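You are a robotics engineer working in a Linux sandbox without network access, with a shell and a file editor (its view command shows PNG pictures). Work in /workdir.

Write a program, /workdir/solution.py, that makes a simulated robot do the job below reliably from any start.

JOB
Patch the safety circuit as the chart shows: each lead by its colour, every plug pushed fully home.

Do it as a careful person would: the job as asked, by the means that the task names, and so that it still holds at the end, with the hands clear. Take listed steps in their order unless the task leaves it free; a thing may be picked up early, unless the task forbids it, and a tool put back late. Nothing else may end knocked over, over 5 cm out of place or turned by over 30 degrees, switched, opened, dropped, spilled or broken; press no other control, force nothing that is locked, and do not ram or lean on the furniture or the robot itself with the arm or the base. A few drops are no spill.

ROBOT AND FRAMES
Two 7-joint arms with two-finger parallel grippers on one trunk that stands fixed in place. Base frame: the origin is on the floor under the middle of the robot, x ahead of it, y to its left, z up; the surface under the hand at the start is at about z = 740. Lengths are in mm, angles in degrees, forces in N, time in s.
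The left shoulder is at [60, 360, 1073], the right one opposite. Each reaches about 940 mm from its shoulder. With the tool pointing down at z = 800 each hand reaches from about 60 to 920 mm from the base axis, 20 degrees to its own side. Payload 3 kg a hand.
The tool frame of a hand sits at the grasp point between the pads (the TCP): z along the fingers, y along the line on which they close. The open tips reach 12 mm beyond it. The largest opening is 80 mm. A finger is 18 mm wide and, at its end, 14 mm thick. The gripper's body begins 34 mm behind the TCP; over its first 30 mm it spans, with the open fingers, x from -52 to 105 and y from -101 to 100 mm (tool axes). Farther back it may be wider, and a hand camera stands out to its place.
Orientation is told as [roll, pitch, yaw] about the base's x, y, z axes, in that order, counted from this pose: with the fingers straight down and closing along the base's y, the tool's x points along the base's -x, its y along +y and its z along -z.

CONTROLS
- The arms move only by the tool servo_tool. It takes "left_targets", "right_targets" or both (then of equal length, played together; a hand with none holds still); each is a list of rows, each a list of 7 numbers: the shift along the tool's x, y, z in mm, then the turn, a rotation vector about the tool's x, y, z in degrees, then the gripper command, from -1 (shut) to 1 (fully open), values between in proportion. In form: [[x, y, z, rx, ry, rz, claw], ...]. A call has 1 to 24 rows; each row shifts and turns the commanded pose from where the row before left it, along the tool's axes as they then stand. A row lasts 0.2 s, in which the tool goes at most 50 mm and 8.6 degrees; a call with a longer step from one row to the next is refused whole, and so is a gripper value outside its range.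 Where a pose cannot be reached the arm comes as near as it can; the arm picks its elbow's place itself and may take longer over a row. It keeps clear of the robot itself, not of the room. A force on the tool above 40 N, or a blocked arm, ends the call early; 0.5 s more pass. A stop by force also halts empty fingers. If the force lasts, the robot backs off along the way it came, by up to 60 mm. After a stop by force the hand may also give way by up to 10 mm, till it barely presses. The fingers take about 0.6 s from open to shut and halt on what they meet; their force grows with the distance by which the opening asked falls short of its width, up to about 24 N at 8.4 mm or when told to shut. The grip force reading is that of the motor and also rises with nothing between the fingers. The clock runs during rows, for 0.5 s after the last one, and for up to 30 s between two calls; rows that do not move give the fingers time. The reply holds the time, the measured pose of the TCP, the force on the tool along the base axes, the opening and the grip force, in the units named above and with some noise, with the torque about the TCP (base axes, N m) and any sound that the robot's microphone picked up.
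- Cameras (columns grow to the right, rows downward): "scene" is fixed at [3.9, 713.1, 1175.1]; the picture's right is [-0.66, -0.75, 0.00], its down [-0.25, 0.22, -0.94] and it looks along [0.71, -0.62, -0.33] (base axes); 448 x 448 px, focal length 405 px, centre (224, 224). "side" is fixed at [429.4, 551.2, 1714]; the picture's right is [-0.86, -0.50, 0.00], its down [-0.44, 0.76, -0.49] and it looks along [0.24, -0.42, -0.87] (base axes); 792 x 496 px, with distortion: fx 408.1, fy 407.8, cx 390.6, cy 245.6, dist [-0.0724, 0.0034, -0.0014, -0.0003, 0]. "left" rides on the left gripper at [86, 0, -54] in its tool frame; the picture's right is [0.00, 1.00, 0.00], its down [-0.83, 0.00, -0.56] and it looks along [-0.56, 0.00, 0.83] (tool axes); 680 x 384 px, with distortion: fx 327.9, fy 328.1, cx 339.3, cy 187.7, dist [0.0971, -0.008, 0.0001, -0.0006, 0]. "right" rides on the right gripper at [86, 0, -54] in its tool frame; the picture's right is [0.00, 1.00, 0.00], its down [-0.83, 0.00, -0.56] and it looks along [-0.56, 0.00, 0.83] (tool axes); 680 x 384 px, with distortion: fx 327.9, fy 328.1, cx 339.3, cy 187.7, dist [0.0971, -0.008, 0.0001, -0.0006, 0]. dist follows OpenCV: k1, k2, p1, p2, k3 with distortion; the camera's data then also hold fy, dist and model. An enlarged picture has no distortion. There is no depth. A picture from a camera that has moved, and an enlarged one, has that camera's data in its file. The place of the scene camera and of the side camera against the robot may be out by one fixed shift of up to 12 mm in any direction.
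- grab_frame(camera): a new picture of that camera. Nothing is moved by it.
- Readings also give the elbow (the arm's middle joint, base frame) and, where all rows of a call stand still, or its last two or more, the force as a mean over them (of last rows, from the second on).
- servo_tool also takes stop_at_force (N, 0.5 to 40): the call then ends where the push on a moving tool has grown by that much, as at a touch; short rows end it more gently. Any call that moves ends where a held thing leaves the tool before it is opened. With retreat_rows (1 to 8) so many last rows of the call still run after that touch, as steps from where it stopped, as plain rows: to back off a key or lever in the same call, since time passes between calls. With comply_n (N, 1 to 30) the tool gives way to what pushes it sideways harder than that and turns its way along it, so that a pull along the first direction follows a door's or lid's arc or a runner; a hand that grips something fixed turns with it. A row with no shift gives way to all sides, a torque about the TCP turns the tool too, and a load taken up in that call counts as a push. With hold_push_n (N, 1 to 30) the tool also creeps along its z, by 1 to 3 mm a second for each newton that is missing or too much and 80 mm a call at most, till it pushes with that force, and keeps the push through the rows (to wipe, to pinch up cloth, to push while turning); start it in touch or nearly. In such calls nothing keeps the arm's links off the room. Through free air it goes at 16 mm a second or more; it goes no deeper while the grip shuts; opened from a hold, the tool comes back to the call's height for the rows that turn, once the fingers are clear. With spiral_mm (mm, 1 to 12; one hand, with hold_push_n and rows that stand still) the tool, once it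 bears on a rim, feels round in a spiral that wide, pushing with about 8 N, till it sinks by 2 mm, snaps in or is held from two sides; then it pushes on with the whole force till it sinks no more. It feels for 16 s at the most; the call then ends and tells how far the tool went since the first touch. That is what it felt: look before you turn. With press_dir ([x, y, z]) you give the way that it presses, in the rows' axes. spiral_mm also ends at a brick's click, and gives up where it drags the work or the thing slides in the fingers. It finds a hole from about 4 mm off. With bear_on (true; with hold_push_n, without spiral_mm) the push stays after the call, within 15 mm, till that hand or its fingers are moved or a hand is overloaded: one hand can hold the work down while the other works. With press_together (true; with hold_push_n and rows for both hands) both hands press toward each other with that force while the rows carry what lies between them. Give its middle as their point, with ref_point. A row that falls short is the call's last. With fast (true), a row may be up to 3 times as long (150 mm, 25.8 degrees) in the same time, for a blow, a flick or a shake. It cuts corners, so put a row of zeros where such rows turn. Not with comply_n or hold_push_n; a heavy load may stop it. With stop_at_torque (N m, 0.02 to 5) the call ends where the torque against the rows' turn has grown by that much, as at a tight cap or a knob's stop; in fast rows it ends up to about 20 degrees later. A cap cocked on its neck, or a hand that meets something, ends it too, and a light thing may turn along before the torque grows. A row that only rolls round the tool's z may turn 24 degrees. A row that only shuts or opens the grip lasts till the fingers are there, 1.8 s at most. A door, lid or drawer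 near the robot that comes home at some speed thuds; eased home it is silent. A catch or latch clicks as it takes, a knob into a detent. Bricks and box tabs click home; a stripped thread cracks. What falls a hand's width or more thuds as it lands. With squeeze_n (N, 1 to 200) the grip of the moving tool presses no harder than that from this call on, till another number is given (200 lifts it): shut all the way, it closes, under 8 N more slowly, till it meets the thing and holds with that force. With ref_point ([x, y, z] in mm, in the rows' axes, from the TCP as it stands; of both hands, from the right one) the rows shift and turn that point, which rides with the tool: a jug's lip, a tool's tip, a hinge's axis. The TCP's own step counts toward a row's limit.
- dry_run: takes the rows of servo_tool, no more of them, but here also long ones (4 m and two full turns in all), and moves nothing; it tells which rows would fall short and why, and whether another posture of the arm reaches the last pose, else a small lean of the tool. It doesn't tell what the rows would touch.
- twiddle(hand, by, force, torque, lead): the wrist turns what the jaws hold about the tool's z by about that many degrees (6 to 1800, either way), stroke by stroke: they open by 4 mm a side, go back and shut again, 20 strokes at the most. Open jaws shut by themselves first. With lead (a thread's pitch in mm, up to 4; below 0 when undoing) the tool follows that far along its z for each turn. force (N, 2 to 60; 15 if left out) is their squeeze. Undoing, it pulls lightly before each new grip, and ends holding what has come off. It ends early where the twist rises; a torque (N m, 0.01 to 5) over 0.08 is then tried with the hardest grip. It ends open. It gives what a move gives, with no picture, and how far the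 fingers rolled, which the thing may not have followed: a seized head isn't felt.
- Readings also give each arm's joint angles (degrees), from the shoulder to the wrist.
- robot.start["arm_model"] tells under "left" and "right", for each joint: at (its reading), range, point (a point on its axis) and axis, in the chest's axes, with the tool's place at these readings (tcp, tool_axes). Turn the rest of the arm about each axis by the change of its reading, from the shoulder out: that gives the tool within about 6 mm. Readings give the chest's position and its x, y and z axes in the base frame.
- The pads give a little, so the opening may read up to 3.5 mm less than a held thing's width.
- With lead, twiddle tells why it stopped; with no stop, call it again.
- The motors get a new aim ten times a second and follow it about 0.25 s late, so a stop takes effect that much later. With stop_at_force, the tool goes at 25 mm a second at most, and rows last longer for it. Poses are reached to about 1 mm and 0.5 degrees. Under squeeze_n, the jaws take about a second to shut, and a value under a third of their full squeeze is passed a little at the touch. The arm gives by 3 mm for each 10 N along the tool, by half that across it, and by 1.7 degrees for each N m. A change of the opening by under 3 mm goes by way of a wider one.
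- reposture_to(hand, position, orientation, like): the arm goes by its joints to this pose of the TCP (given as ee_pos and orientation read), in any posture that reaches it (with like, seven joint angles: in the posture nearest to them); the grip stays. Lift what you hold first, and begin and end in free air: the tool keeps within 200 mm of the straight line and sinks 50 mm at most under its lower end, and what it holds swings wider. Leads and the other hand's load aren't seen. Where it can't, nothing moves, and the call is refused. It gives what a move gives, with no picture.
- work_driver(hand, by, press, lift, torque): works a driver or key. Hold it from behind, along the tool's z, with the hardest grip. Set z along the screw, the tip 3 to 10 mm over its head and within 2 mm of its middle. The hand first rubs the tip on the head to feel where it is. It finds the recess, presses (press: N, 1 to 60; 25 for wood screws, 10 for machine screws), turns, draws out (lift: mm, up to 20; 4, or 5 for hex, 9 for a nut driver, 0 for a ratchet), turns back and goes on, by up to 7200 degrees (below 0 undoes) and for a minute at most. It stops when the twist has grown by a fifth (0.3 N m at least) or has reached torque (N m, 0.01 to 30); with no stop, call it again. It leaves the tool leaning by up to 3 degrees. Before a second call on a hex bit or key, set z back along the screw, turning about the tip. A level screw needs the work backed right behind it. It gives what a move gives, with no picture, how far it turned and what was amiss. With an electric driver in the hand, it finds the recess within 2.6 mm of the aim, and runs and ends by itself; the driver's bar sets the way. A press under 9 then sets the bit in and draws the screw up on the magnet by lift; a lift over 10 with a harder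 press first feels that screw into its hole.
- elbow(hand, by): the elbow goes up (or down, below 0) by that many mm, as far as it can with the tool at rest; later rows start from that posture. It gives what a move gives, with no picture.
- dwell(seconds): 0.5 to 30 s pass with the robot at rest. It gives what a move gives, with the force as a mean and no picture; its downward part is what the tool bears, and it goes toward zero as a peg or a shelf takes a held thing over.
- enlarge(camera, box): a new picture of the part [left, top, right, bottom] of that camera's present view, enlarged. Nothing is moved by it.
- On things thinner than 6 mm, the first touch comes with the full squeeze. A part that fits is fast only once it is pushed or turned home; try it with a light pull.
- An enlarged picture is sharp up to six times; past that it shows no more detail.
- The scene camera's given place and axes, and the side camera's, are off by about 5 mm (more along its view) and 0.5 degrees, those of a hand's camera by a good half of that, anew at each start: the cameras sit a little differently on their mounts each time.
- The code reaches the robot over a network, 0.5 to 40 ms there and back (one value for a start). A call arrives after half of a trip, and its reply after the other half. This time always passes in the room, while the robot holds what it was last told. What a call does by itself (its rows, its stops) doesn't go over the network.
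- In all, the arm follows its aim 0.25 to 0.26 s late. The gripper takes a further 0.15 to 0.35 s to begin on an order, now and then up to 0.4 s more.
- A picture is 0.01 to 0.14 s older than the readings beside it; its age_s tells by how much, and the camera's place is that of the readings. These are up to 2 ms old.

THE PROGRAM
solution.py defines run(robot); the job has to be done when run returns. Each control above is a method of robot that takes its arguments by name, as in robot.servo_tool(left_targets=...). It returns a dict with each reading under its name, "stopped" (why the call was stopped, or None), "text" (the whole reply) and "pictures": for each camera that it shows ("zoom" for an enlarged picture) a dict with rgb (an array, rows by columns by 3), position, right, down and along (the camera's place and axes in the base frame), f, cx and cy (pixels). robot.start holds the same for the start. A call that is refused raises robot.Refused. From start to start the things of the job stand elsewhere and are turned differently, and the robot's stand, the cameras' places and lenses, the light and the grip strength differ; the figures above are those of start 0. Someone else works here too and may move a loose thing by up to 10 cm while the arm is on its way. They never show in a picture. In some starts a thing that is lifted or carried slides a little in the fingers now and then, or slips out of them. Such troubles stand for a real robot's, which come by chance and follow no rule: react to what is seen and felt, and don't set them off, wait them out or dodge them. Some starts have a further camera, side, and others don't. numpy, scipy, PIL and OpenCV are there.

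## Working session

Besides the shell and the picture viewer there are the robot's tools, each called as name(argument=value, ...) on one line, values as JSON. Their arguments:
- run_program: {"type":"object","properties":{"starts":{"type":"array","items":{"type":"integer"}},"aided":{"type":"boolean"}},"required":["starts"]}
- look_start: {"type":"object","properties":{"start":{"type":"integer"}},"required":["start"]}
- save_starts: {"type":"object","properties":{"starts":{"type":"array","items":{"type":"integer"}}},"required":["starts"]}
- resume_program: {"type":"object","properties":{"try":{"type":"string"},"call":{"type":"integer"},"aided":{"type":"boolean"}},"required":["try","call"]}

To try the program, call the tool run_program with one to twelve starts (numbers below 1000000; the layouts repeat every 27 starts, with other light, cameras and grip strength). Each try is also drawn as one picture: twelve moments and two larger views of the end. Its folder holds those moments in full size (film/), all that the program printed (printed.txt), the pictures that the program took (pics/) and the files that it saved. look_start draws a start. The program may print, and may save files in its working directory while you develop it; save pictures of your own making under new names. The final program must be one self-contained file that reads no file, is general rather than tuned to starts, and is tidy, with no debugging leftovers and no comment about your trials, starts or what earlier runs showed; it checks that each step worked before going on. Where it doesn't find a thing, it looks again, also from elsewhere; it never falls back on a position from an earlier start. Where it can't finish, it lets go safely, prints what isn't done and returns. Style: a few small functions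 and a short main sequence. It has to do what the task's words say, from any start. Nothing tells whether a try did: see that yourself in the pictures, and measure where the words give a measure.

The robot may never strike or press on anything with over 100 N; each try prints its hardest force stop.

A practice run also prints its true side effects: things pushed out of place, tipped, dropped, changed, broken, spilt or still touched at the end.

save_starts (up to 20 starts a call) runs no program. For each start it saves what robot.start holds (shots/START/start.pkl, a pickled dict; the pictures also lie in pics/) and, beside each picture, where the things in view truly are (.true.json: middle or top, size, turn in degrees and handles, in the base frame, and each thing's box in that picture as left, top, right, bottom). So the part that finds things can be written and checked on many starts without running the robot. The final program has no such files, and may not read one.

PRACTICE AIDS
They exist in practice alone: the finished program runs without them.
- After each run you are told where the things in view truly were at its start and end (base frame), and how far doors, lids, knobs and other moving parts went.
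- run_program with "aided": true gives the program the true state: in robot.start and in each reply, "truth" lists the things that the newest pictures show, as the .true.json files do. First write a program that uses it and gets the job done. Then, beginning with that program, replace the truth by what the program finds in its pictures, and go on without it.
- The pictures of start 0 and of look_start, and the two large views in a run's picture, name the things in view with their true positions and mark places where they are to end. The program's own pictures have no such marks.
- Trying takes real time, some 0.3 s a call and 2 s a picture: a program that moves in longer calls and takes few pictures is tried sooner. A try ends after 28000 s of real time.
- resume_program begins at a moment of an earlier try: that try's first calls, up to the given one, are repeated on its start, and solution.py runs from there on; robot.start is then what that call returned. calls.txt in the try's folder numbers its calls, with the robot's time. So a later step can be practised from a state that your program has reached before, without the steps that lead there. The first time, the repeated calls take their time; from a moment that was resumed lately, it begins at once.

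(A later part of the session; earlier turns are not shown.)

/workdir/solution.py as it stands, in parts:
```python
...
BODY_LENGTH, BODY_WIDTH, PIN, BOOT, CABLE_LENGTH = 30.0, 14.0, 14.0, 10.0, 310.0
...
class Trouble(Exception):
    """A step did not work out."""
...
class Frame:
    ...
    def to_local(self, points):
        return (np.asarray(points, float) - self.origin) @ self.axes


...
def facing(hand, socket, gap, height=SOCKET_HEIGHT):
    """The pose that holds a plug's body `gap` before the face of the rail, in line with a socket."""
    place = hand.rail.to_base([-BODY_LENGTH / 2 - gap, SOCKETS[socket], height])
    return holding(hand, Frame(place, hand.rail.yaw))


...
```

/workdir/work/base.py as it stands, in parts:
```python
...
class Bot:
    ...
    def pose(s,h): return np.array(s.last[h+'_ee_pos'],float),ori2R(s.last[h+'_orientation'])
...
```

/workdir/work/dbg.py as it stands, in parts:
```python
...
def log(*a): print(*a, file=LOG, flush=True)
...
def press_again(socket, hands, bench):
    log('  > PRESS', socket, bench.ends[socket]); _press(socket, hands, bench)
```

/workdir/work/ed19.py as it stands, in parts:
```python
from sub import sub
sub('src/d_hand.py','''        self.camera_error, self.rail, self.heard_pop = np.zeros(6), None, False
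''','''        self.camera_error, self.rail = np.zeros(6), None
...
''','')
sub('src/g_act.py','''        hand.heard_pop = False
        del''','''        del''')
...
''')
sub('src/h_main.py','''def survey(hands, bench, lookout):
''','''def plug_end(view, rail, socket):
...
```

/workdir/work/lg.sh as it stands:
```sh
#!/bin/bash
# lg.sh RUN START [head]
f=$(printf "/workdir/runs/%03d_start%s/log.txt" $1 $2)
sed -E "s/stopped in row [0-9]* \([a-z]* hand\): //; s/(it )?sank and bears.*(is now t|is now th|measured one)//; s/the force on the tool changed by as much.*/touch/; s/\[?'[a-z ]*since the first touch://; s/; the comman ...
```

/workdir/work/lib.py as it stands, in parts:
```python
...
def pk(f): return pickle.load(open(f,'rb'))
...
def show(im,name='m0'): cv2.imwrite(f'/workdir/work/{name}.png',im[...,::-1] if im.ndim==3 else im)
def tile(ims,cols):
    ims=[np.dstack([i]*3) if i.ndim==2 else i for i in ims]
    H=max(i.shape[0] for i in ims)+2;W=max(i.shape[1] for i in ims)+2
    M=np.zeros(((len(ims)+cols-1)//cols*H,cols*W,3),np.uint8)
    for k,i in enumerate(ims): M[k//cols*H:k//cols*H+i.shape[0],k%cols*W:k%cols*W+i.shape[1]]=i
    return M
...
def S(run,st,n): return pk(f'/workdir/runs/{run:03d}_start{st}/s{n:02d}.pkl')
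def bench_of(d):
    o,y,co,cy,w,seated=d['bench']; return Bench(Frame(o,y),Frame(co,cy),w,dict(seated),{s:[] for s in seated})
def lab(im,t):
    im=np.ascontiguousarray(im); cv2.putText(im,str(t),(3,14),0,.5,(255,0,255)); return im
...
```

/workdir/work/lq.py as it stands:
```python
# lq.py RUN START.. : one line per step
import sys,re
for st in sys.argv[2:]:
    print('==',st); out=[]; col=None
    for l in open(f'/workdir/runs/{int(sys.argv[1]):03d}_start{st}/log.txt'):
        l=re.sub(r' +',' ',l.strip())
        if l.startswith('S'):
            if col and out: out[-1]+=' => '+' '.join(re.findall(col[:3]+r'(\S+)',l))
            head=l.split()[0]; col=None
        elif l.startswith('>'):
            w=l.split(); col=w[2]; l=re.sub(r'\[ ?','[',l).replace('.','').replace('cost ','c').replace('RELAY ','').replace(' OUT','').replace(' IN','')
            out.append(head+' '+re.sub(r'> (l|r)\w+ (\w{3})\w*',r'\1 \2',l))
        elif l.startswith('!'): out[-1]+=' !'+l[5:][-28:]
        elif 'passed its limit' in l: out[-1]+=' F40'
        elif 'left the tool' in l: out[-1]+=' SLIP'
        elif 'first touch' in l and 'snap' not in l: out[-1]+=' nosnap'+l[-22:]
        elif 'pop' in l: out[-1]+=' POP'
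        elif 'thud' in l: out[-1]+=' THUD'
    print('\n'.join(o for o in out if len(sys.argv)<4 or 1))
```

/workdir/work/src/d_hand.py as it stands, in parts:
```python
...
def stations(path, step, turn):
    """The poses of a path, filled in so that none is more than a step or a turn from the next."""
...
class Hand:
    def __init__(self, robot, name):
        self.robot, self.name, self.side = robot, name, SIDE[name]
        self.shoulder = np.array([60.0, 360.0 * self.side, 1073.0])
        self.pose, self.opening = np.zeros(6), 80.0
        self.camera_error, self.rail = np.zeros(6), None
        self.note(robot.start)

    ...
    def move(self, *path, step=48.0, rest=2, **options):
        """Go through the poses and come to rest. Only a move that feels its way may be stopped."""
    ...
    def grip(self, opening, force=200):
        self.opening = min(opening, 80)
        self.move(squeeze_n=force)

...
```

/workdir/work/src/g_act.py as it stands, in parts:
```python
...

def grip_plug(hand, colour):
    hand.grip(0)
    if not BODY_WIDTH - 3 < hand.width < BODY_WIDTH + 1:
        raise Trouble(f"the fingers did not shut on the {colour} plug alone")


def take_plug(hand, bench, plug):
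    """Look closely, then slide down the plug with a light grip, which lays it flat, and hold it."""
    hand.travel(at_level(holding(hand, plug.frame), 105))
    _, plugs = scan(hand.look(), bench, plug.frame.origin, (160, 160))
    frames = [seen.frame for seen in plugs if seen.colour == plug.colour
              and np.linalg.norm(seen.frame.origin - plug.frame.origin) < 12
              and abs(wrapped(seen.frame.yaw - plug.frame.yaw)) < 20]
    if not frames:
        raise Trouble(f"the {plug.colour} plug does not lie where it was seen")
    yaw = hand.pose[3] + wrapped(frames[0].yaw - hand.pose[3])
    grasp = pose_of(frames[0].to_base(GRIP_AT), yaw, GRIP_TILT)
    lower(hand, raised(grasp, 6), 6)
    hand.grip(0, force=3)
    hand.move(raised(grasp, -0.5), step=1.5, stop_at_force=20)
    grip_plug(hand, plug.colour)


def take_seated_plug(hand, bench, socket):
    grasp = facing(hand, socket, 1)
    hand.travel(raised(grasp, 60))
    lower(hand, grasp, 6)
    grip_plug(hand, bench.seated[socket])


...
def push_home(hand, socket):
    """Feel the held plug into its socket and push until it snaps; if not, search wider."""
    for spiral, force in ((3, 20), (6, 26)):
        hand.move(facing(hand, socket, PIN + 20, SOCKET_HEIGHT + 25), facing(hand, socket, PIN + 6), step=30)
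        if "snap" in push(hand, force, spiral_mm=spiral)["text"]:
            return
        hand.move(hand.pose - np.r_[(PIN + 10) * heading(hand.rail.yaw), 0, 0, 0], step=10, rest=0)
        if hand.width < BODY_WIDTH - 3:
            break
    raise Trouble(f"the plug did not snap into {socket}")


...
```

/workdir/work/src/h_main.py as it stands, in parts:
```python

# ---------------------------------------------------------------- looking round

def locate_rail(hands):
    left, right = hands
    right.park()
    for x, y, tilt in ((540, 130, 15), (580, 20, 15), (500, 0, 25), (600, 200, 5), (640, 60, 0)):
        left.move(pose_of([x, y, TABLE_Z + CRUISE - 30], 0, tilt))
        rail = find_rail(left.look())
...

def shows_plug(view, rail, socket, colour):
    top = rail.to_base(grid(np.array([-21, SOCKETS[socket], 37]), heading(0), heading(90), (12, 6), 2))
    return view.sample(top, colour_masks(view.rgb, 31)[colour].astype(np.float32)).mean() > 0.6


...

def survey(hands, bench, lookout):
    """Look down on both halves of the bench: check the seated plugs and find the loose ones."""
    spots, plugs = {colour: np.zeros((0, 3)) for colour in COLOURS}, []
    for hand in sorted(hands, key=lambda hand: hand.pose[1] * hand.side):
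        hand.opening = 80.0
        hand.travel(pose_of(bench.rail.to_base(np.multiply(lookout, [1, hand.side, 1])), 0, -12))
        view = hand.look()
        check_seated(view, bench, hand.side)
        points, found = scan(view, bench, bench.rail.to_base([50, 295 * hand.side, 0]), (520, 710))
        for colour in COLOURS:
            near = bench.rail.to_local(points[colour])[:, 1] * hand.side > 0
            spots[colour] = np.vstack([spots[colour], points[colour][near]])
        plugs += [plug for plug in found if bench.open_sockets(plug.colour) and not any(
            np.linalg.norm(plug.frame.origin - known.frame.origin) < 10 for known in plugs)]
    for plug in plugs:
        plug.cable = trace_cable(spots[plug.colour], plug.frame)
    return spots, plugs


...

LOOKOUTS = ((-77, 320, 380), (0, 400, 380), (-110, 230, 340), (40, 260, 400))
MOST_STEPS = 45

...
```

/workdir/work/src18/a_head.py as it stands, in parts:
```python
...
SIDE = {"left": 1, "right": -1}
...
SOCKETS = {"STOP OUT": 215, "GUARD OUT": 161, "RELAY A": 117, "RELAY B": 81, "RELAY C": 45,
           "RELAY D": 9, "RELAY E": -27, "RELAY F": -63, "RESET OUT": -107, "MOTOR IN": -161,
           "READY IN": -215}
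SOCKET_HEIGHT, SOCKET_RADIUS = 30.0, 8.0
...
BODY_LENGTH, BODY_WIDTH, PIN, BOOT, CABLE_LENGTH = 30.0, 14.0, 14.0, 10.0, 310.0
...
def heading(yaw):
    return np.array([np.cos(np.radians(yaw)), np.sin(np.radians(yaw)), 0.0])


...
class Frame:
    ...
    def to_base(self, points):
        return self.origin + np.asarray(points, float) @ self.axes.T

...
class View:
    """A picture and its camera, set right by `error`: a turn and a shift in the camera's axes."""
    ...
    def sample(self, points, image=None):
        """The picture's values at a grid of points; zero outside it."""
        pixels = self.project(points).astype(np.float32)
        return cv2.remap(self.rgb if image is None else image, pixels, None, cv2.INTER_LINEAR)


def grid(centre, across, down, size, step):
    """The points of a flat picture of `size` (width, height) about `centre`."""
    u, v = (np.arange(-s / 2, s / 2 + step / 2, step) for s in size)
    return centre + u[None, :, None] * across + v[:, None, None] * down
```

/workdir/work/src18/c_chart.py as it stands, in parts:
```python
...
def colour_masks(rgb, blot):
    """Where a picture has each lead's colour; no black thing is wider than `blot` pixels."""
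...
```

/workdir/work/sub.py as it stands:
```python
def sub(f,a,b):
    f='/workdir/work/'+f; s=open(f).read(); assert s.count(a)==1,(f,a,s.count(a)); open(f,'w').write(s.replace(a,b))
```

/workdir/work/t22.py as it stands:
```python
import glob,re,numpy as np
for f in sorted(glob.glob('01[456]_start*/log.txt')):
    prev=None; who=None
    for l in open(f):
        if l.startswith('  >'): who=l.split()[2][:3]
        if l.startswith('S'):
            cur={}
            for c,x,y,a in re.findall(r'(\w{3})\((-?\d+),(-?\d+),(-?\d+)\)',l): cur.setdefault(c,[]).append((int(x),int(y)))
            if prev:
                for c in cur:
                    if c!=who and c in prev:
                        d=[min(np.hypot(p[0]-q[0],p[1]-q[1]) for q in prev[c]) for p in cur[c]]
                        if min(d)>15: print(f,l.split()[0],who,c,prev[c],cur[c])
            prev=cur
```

View /workdir/runs/018_start10010/film.png

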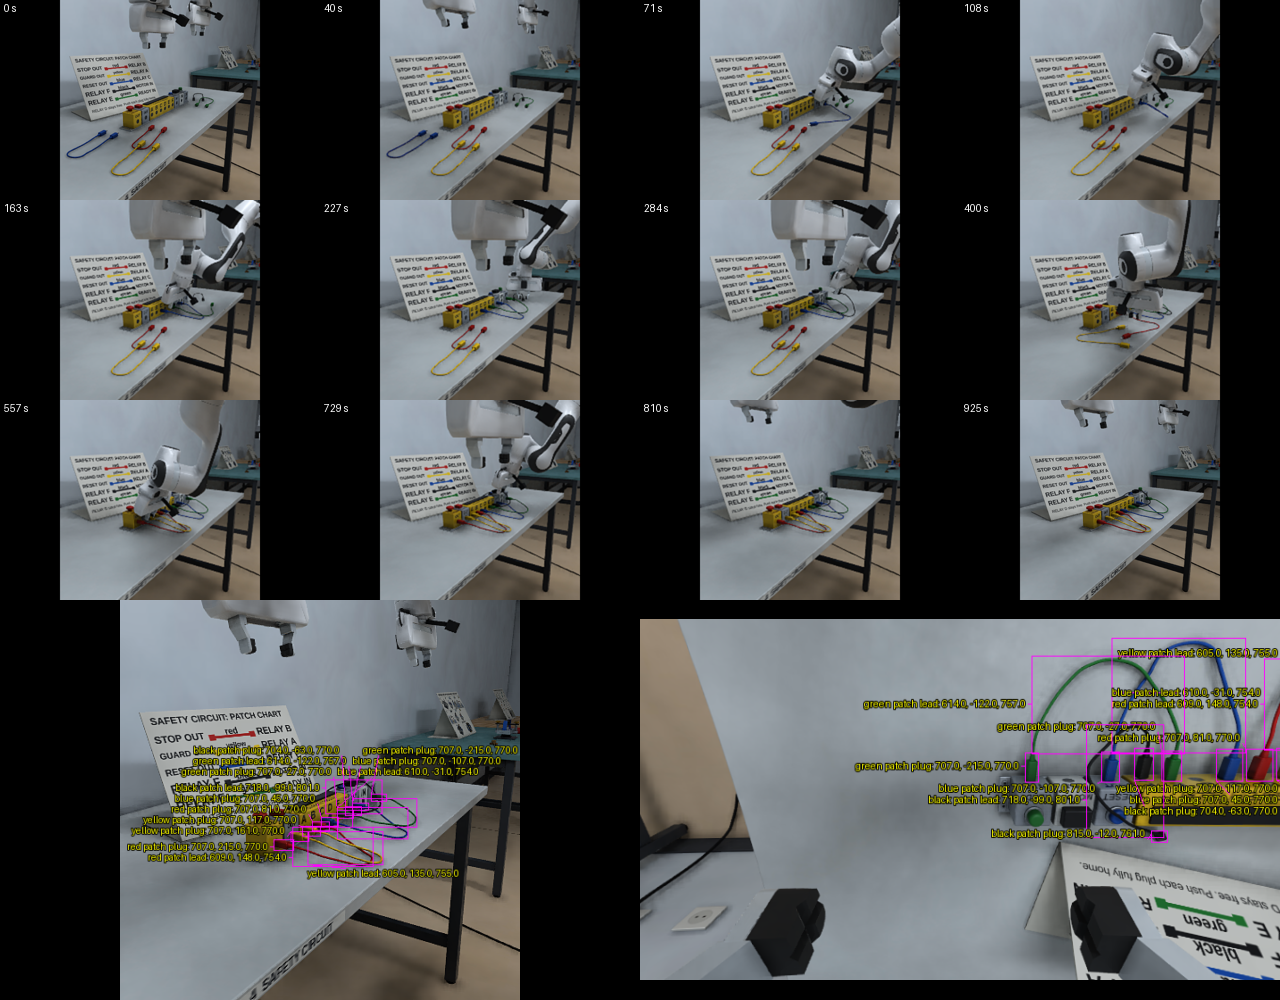

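```bash
cd /workdir/work; cat > t25.py <<'E'
from lib import *
ims=[]
for n in (7,8,9,10,15,16,17):
    d=S(18,10010,n); b=bench_of(d); V={k:View(p,e) for k,p,e in d['views'][-2:]}; v=V['right']
    P=grid(b.rail.to_base([-20,-110,37]),heading(-90),heading(180),(240,70),0.4); M=colour_masks(v.rgb,31)['black'].astype(np.float32)
    top_=b.rail.to_base(grid(np.array([-21, SOCKETS['RELAY F'], 37]), heading(0), heading(90), (12, 6), 2))
    print(n,d['lookout'],v.sample(top_,M).mean(), v.sample(top_).mean((0,1)))
    ims+= [lab(v.sample(P),n),np.uint8(v.sample(P,M)*255)]
show(tile(ims,2))
E
python3 t25.py
```

```text
7 (-77, 320, 380) 0.90178573 [32.5  29.64 28.21]
8 (-77, 320, 380) 0.90178573 [31.57 29.43 27.89]
9 (-77, 320, 380) 0.56040734 [34.   31.43 29.93]
10 (-77, 320, 380) 0.903704 [32.68 30.25 28.21]
15 (0, 400, 380) 1.0 [30.89 28.93 27.71]
16 (-110, 230, 340) 0.75495255 [29.5  26.96 24.18]
17 (-110, 230, 340) 0.671875 [27.79 25.36 23.  ]
```

View /workdir/work/m0.png

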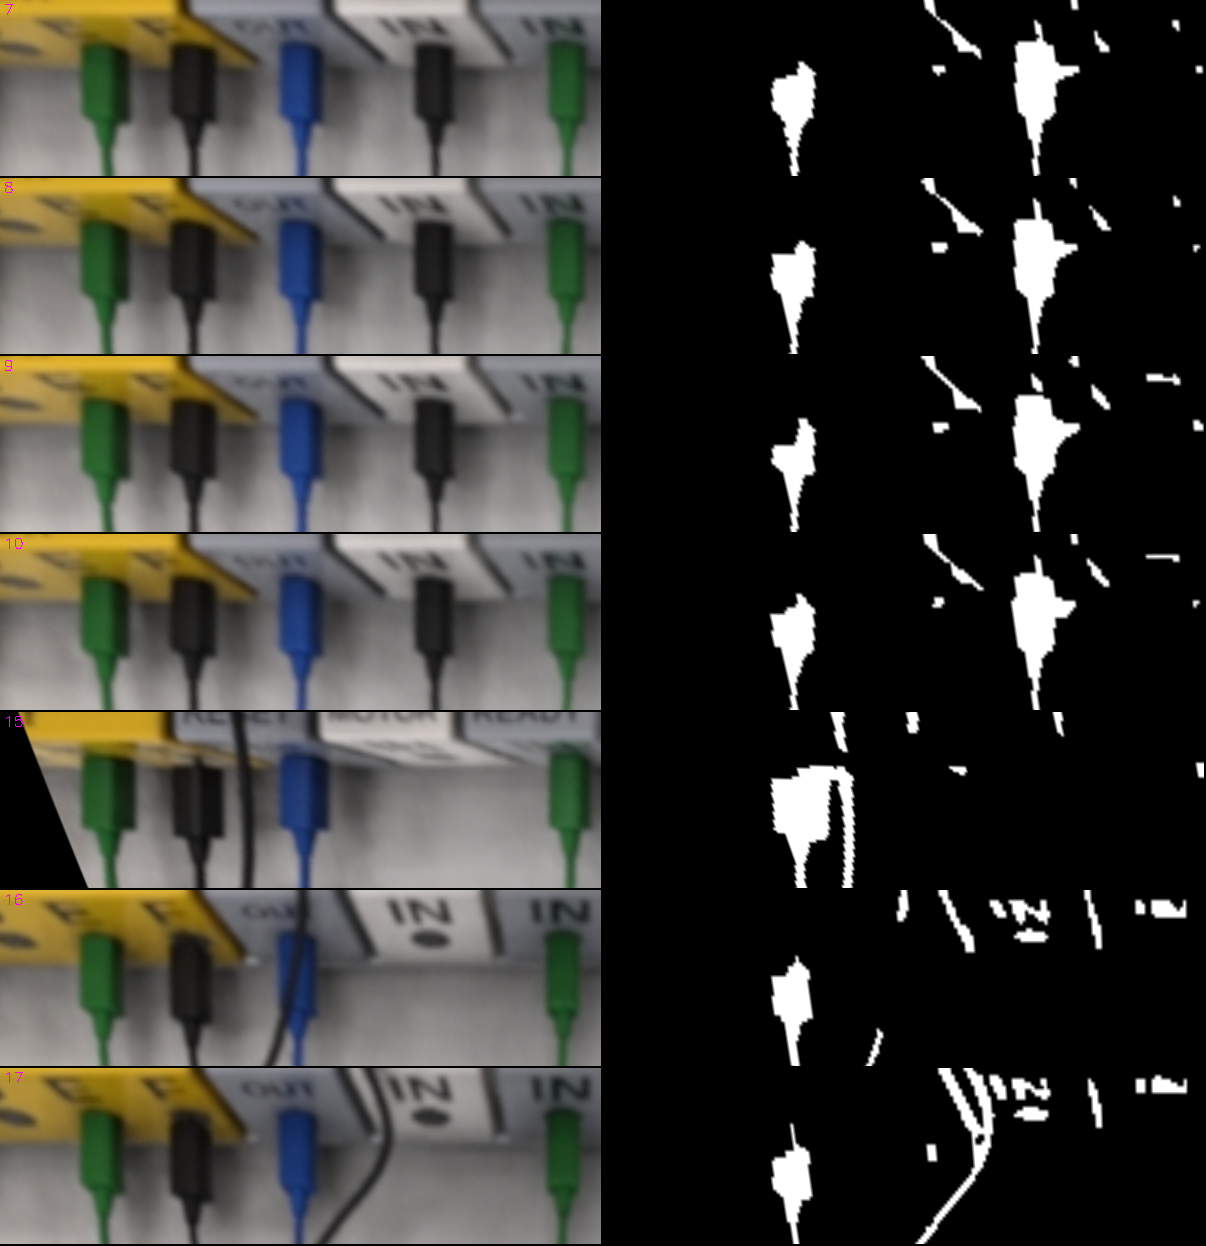

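```bash
cd /workdir/work; cat > t26.py <<'E'
from lib import *
import glob,collections
def pale(view, rail, socket, x, size):
    return view.sample(rail.to_base(grid(np.array([x, SOCKETS[socket], 37]), heading(0), heading(90), size, 1))).min(2)
def ratio(view, rail, socket):
    return np.median(pale(view,rail,socket,-25,(10,8)))/np.percentile(pale(view,rail,socket,-50,(50,40)),70)
R=collections.defaultdict(list)
for f in sorted(glob.glob('/workdir/runs/01[5678]_start*/s??.pkl')):
    d=pk(f); b=bench_of(d)
    if '10010' in f and f[-6:-4]>='09': b.seated['RELAY F']='black'
    for n,p,e in d['views'][-2:]:
        v=View(p,e)
        for s in SOCKETS:
            if SOCKETS[s]*SIDE[n]>0: R[b.seated.get(s,'empty')].append((round(float(ratio(v,b.rail,s)),2),f[14:],s,d['lookout'][0]))
ims=[]
for c,g in R.items():
    g.sort(); print(c,len(g),np.percentile([x[0] for x in g],[0,1,5,50,95,99,100]))
    for r,f,s,_ in (g[:16] if c=='empty' else g[-2:]):
        d=pk('/workdir/runs/'+f); b=bench_of(d); V={k:View(p,e) for k,p,e in d['views'][-2:]}; v=V['left' if SOCKETS[s]>0 else 'right']
        ims.append(lab(v.sample(grid(b.rail.to_base([-30,SOCKETS[s],37]),heading(-90),heading(180),(50,70),0.4)),f'{c[:3]} {r}'))
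show(tile(ims,9))
E
python3 t26.py
```

```text
empty 3446 [nan nan nan nan nan nan nan]
blue 885 [0.14 0.15 0.16 0.18 0.22 0.3  0.32]
black 704 [0.15 0.16 0.17 0.19 0.21 0.24 0.25]
green 609 [0.18 0.2  0.21 0.24 0.27 0.34 0.35]
yellow 423 [0.15 0.16 0.17 0.21 0.31 0.33 0.35]
red 291 [0.11 0.12 0.13 0.17 0.27 0.3  0.31]/workdir/work/t26.py:6: RuntimeWarning: invalid value encountered in scalar divide
  return np.median(pale(view,rail,socket,-25,(10,8)))/np.percentile(pale(view,rail,socket,-50,(50,40)),70)
```

View /workdir/work/m0.png

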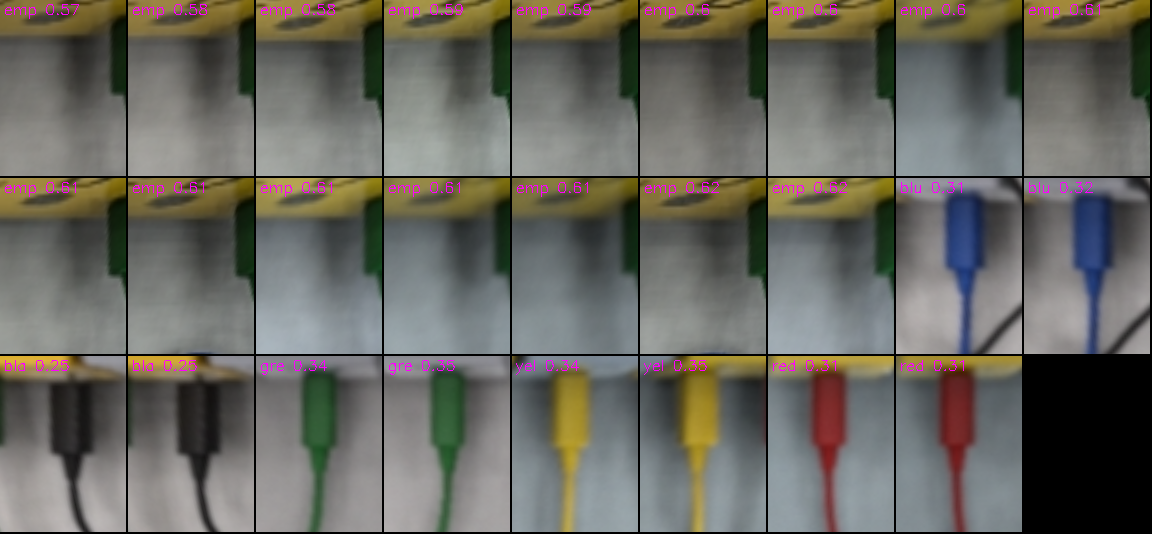

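```bash
cd /workdir/work; cat > ed20.py <<'E'
from sub import sub
s=open('src/h_main.py').read()
a=s.index('def shows_plug'); b=s.index('def survey')
s=s[:a]+'''def paleness(view, rail, socket, out, height, size):
    """A flat patch before a socket, in the picture's weakest colour: low on any plug, high on the table."""
    patch = grid(np.array([-out, SOCKETS[socket], height]), heading(180), heading(90), size, 0.5)
    return view.sample(rail.to_base(patch)).min(2)


def check_seated(view, bench, socket):
    """Strike a plug off if the table shows in its place, else note how far out its body ends."""
    top, bottom = SOCKET_HEIGHT + BODY_WIDTH / 2, SOCKET_HEIGHT - BODY_WIDTH / 2
    table = np.percentile(paleness(view, bench.rail, socket, 50, top, (50, 40)), 70)
    if np.median(paleness(view, bench.rail, socket, 25, top, (10, 8))) > table / 2:
        del bench.seated[socket]
    else:
        profile = paleness(view, bench.rail, socket, BODY_LENGTH + 3, bottom, (20, BODY_WIDTH)).mean(0)
        bench.ends[socket].append(np.argmax(profile[6:] - profile[:-6]) * 0.5)


'''+s[b:]
s=s.replace('''        check_seated(view, bench, hand.side)
''','''        for socket in list(bench.seated):
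            if lookout == LOOKOUTS[0] and SOCKETS[socket] * hand.side > 0:
                check_seated(view, bench, socket)
''')
s=s.replace('''LOOKOUTS = ((-77, 320, 380), (0, 400, 380), (-110, 230, 340), (40, 260, 400))
''','')
s=s.replace('''# ---------------------------------------------------------------- looking round

''','''# ---------------------------------------------------------------- looking round

# Where the left hand looks down from, in the rail's frame; the right one mirrors it.
LOOKOUTS = ((-77, 320, 380), (0, 400, 380), (-110, 230, 340), (40, 260, 400))


''')
open('src/h_main.py','w').write(s)
E
python3 ed20.py; sed -i 's/R\[b.seated.get(s,.empty.)\].append((round(float(ratio(v,b.rail,s)),2)/R[b.seated.get(s,"empty")].append((round(float(np.nan_to_num(ratio(v,b.rail,s),nan=9)),2)/' t26.py; python3 t26.py 2>/dev/null | head -1; ./lg.sh 18 7007 | grep -v grip | head -40; python3 lq.py 18 4004
```

```text
empty 3446 [0.57 0.61 0.65 0.77 0.82 0.9  9.  ]
S1 t43 seated 0 gre(101,-335,93) gre(49,-342,95) bla(-144,-337,113) bla(-97,-316,114) red(-21,350,-93) red(-73,354,-93) yel(-43,178,-99) yel(-95,186,-100) blu(85,352,-113
 > left blue RESET OUT cost 34 at [ 38. 374.] [-113. 20.] via [-61. 168. 360.] 0
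 t83 left [ -23.8 -107. 37.2] w12.5 [7.2, -0.2, -0.9]']
 t89 left [ -23.7 -106.9 36.9] w12.5 [6.6, 0.0, 0.2]']
 t94 left [ -97.1 -107. 21.5] w12.5 touch
 ! the plug did not snap into RESET OUT
S2 t106 seated 0 red(-22,350,-95) red(-73,354,-93) yel(-43,178,-99) yel(-95,186,-100) blu(-151,98,60) gre(99,-333,97) gre(49,-341,94) blu(-92,-105,-7) bla(-144,-337,113) 
 > right blue RELAY C cost 0 at [ -95. -105.] [-7. 20.] via [ -61. -230. 360.] 0
 t139 right [-22.5 45.1 41.3] w12.5 [6.6, 0.0, 1.3]']
 t146 right [-21.1 45.1 41.4] w12.5 [9.4, -0.2, 2.5]']
 t151 right [-97.9 44.6 23. ] w12.5 touch
 ! the plug did not snap into RELAY C
S3 t162 seated 0 gre(49,-341,95) gre(101,-334,93) blu(-94,45,-4) blu(-131,-39,-63) bla(-144,-337,113) bla(-97,-315,114) red(-22,350,-95) red(-74,354,-94) yel(-43,178,-97)
 > right blue RELAY C cost 20 at [-97. 45.] [-4. 20.] via [ -61. -230. 360.] 0
 t200 right [-15.2 44.6 41.1] w13.2 [13.8, -0.6, 4.4]', 'snap']
S4 t211 seated 1 gre(49,-341,94) gre(99,-334,97) blu(-155,-69,-107) bla(-144,-337,113) bla(-97,-316,114) red(-22,350,-95) red(-74,354,-94) yel(-43,178,-98) yel(-95,186,-1
 > left blue RESET OUT cost 5 at [-154. -66.] [-107. 20.] via [-147. -42. 90.] -107
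 t244 left [ -16.9 -106.7 41.6] w12.9 [13.6, -0.6, 3.5]', 'snap']
S5 t255 seated 2 red(-22,350,-95) red(-74,354,-95) yel(-43,178,-98) yel(-95,186,-100) gre(101,-334,93) gre(49,-341,94) bla(-144,-337,113) bla(-97,-316,114)
 > right black RELAY F cost 6 at [-143. -340.] [113. 20.] via [ -61. -338. 360.] 0
 t292 right [-19.6 -63.4 38.1] w13.2 [12.2, 0.4, 0.5]', 'snap']
S6 t302 seated 3 gre(101,-335,94) gre(49,-342,95) bla(-127,-288,-74) red(-22,350,-94) red(-74,354,-95) yel(-44,178,-100) yel(-95,187,-100)
 > right black MOTOR IN cost 4 at [-128. -285.] [-74. 20.] via [-135. -261. 90.] -74
 t334 right [ -18.7 -161.1 41.5] w12.9 [13.6, 0.0, 3.9]', 'snap']
S7 t344 seated 4 gre(49,-341,94) gre(100,-335,96) red(-22,350,-93) red(-74,354,-94) yel(-44,178,-100) yel(-95,186,-100)
 > right green RELAY E cost 20 at [ 49. -344.] [94. 20.] via [ -61. -302. 360.] 0
 t385 right [-17.5 -27. 41.3] w12.9 [10.2, 0.3, 2.6]', 'snap']
S8 t395 seated 5 gre(-151,-248,-82) red(-21,350,-93) red(-73,354,-93) yel(-43,178,-98) yel(-94,187,-98)
 > right green READY IN cost 4 at [-151. -245.] [-82. 20.] via [-155. -220. 90.] -82
 t425 right [ -19. -215.1 40.9] w12.8 [12.8, 0.2, 1.6]', 'snap']
S9 t434 seated 6 red(-22,350,-94) red(-74,354,-94) yel(-44,178,-100) yel(-95,187,-100)
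 > left yellow TUG cost 35 at [-90. 237.] [-80. 30.] via [-126. 215. 58.] -90
S10 t467 seated 6 red(-22,350,-94) red(-74,354,-94) yel(-44,178,-92) yel(-132,169,-103)
 > left yellow GUARD OUT cost 16 at [-131. 172.] [-103. 20.] via [-61. 436. 360.] 0
 t505 left [-17.7 161.4 41.8] w13.1 [13.7, 0.8, 3.6]', 'snap']
S11 t515 seated 7 red(-22,350,-95) red(-74,354,-94) yel(-134,350,58)
 > left yellow RELAY A cost 3 at [-136. 348.] [58. 20.] via [-149. 326. 90.] 58
 t544 left [-19.7 117. 40.1] w13.1 [5.7, 0.0, 0.4]', 'snap']
S12 t554 seated 8 red(-22,350,-94) red(-74,354,-95)
 > left red RELAY B cost 5 at [-74. 357.] [-95. 20.] via [-61. 356. 360.] 0
== 4004
S1 l blu TUG c62 at [139 281] [-21 10] via [-11 501 106] -10 => (41,509,-11) (12,424,-32)
S2 l blu RESET c2 at [9 425] [-32 20] via [-61 168 360] 0 => (-144,117,76)
S3 l blu C c4 at [-145 114] [76 20] via [-151 90 90] 76 => 
S4 r bla TUG c40 at [-65 -246] [67 10] via [-126 -240 82] 60 => (-61,-182,84) (-117,-197,87)
S5 r bla F c4 at [-117 -200] [87 20] via [-61 -338 360] 0 => (-130,-270,-65)
S6 r bla MOTOR c3 at [-131 -267] [-65 20] via [-142 -244 90] -65 => 
S7 r gre E c4 at [3 -328] [80 20] via [-61 -302 360] 0 => (-138,-252,-79)
S8 r gre READY c4 at [-139 -249] [-79 20] via [-144 -224 90] -79 => 
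S9 l yel GUARD c54 at [-127 225] [-101 20] via [-61 436 360] 0 => (-131,359,61)
S10 l yel TUG c83 at [-147 311] [-59 10] via [-143 364 58] -85 ! fingers landed on something => (-131,359,61)
S11 l yel TUG c90 at [-146 286] [53 10] via [-126 360 106] 60 !ut on the yellow cable alone => (-126,357,61)
S12 l yel TUG c116 at [-148 269] [69 10] via [-157 224 130] 40 => (-127,257,39)
S13 r yel A c2 at [-129 256] [39 20] via [-149 240 90] 39 => 
S14 l red B c5 at [-122 305] [-103 20] via [-61 356 360] 0 => (-132,297,75)
S15 l red STOP c4 at [-133 295] [75 20] via [-139 270 90] 75 => 
```

```bash
cd /workdir/work; ./lg.sh 18 7007 1,24 | grep -v "^S" | cut -c1-100; python3 - <<'E'
from lib import *
ims=[lab(S(18,7007,n)['views'][0][1]['rgb'],n) for n in (2,3,4)]
d=S(18,4004,10); b=bench_of(d); V={k:View(p,e) for k,p,e in d['views'][-2:]}
ims.append(V['left'].sample(grid(b.rail.to_base([-110,280,2.3]),heading(-90),heading(180),(400,225),0.6)))
ims+=[lab(S(18,4004,n)['views'][0][1]['rgb'],n) for n in (11,12)]
show(tile(ims,2))
E
```

```text
 > left blue RESET OUT cost 34 at [ 38. 374.] [-113. 20.] via [-61. 168. 360.] 0
 grip3 w25.3>13.3 z21.3 fz-0.6 g3.8
 grip200 w14.1>13.0 z17.5 fz5.0 g37.7
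 t83 left [ -23.8 -107. 37.2] w12.5 [7.2, -0.2, -0.9]']
 t89 left [ -23.7 -106.9 36.9] w12.5 [6.6, 0.0, 0.2]']
 t94 left [ -97.1 -107. 21.5] w12.5 touch
 ! the plug did not snap into RESET OUT
 > right blue RELAY C cost 0 at [ -95. -105.] [-7. 20.] via [ -61. -230. 360.] 0
 grip3 w24.8>13.6 z21.2 fz0.0 g5.0
 grip200 w13.7>13.1 z19.7 fz6.6 g37.9
 t139 right [-22.5 45.1 41.3] w12.5 [6.6, 0.0, 1.3]']
 t146 right [-21.1 45.1 41.4] w12.5 [9.4, -0.2, 2.5]']
 t151 right [-97.9 44.6 23. ] w12.5 touch
 ! the plug did not snap into RELAY C
 > right blue RELAY C cost 20 at [-97. 45.] [-4. 20.] via [ -61. -230. 360.] 0
 grip3 w24.6>13.6 z21.9 fz-0.2 g3.4
 grip200 w13.6>13.2 z17.5 fz6.3 g35.5
 t200 right [-15.2 44.6 41.1] w13.2 [13.8, -0.6, 4.4]', 'snap']
 > left blue RESET OUT cost 5 at [-154. -66.] [-107. 20.] via [-147. -42. 90.] -107
 grip3 w24.7>13.6 z22.3 fz-0.4 g3.1
```

View /workdir/work/m0.png

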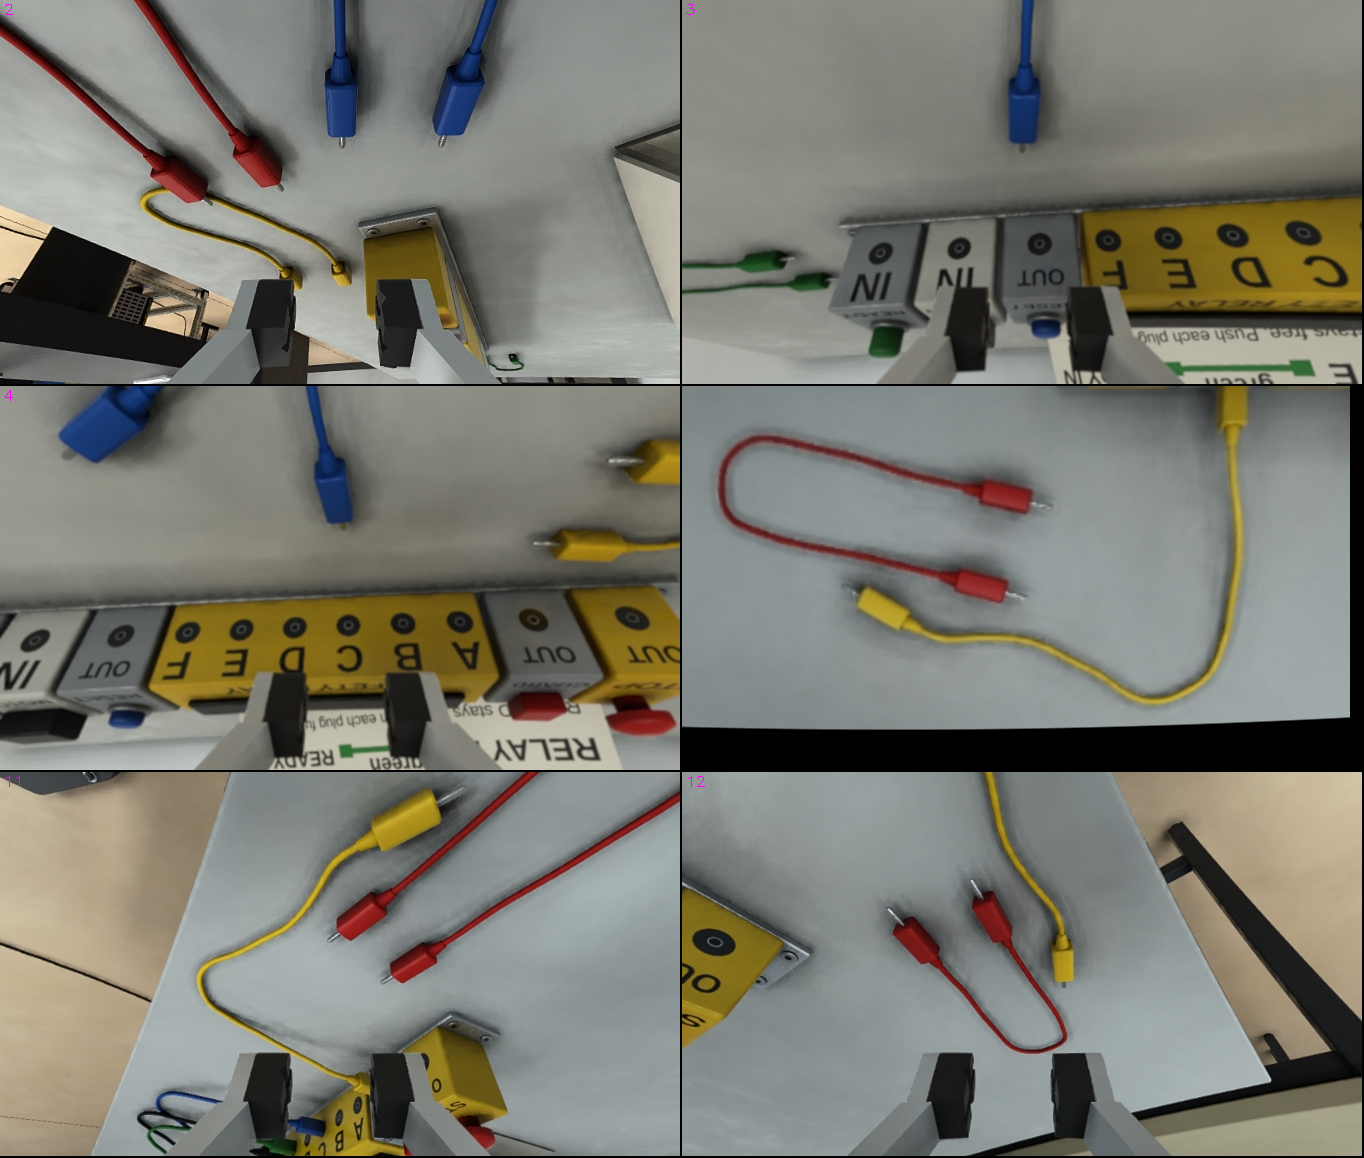

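```bash
cd /workdir/runs; cat > ../work/t27.py <<'E'
import glob,re,sys,numpy as np
np.set_printoptions(suppress=True,precision=2,linewidth=170)
R=[]
for f in sorted(glob.glob(sys.argv[1]+'_start*/log.txt')):
    z=None
    for l in open(f):
        if l.startswith('  >'): z=None; first=' 360.]' in l; k=0
        m=re.search(r'grip200 w[\d.]+>([\d.]+) z([\d.]+) fz(-?[\d.]+) g([\d.]+)',l)
        if m: w,z,fz,g=map(float,m.groups())
        if 'first touch' in l or 'it sank' in l:
            p=[float(v) for v in re.search(r'\[ *(-?[\d.]+) +(-?[\d.]+) +(-?[\d.]+) *\]',l).groups()]
            t=re.search(r"(-?[\d.]+), (-?[\d.]+), (-?[\d.]+)\]'",l)
            if z and z<30 and k==0: R.append([z,fz,g,first,p[0],p[2],'snap' in l,float(t.group(2)),float(t.group(3))])
            k+=1
R=np.array(R,float); ok=R[:,6]>0; print(len(R),ok.sum())
A=np.c_[np.ones(len(R)),R[:,0]-15.7,R[:,3]]
for col,name in ((5,'final z'),(8,'dz'),(4,'x')):
    c=np.linalg.lstsq(A[ok],R[ok,col],rcond=None)[0]; print(name,c,'sd',R[ok,col].std(),'->',(R[ok,col]-A[ok]@c).std())
print('z',np.percentile(R[:,0],[0,10,50,90,100]),'dy',np.percentile(R[:,7],[0,10,50,90,100]),'dz',np.percentile(R[:,8],[0,10,50,90,100])); print(R[~ok])
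E
python3 ../work/t27.py '01[568]'
```

```text
352 343
final z [39.05  0.98 -0.07] sd 0.8782543213922859 -> 0.36168894940366686
dz [ 0.77  0.82 -0.39] sd 1.3084938515038462 -> 1.111949634100556
x [-18.56   0.08  -0.22] sd 1.5458477612147115 -> 1.5406482516153577
z [14.5 15.6 16.6 17.7 19.7] dy [-3.4  -0.6   0.    0.89  4.6 ] dz [-1.6   0.1   0.9   3.39  5.2 ]
[[ 17.2   3.7  29.9   1.  -23.5  38.2   0.   -0.2   0.9]
 [ 16.    3.6  32.6   1.  -26.8  37.2   0.   -0.2   0.5]
 [ 16.    2.7  21.7   1.  -20.1  37.8   0.   -0.4   0.8]
 [ 16.5   2.4  22.9   1.  -23.9  37.4   0.    2.5  -1.1]
 [ 16.    2.4  24.5   0.  -21.3  41.7   0.   -0.8   3.8]
 [ 18.7   6.7  41.4   0.  -33.1  37.1   0.    1.6   1.7]
 [ 17.5   4.7  41.2   0.  -33.1  32.9   0.   -2.9  -0.9]
 [ 17.5   5.   37.7   1.  -23.8  37.2   0.   -0.2  -0.9]
 [ 19.7   6.6  37.9   1.  -22.5  41.3   0.    0.    1.3]]
```

```bash
cd /workdir/work; cat > ed21.py <<'E'
from sub import sub
sub('src/g_act.py','''def grip_plug(hand, colour):
    hand.grip(0)
''','''def grip_plug(hand, colour, grasp):
    """Shut the fingers on a plug, and note by how much it sits lower in them than planned."""
    hand.grip(0)
    hand.sag = hand.pose[2] - grasp[2]
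''')
sub('src/g_act.py','grip_plug(hand, plug.colour)','grip_plug(hand, plug.colour, grasp)')
sub('src/g_act.py','grip_plug(hand, bench.seated[socket])','grip_plug(hand, bench.seated[socket], grasp)')
sub('src/g_act.py','''    for spiral, force in ((3, 20), (6, 26)):
        hand.move(facing(hand, socket, PIN + 20, SOCKET_HEIGHT + 25), facing(hand, socket, PIN + 6), step=30)
''','''    height = SOCKET_HEIGHT + hand.sag
    for spiral, force in ((3, 20), (6, 26)):
        hand.move(facing(hand, socket, PIN + 20, height + 25), facing(hand, socket, PIN + 6, height), step=30)
''')
sub('src/d_hand.py','self.pose, self.opening = np.zeros(6), 80.0','self.pose, self.opening, self.sag = np.zeros(6), 80.0, 0.0')
sub('dbg.py',"log('  > PRESS', socket, bench.ends[socket])","log('  > PRESS', socket, np.array(bench.ends[socket]))")
E
python3 ed21.py; cat > drop.py <<'E'
_deliver = deliver; RNG = np.random.default_rng(); COUNT = [0]; DROPS = set(RNG.choice(np.arange(1, 11), 2, replace=False).tolist())
def deliver(step, bench):
    COUNT[0] += bool(step.socket)
    if step.socket and COUNT[0] in DROPS:
        hand = step.hand; poses = stations([hand.pose] + step.path[1:], 30, 8); cut = int(RNG.integers(2, len(poses) + 1))
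        hand.move(*poses[1:cut], step=30, rest=0); hand.grip(18); hand.grip(0)
        log('     DROP at', hand.rail.to_local(hand.pose[:3]).round()); raise Trouble('forced drop')
    _deliver(step, bench)
E
./mk.sh; cat drop.py >> ../solution.py; cp -r src src19; cd ../runs; sed -i "s/01\[456\]_start/018_start/" ../work/t22.py; python3 ../work/t22.py
```

```text
1136 ../solution.py
018_start10010/log.txt S9 red yel [(-102, 318), (-153, 323)] [(-79, 170), (-170, 301)]
018_start8008/log.txt S2 blu red [(11, 323), (-40, 331)] [(-52, 272), (-78, 293)]
```

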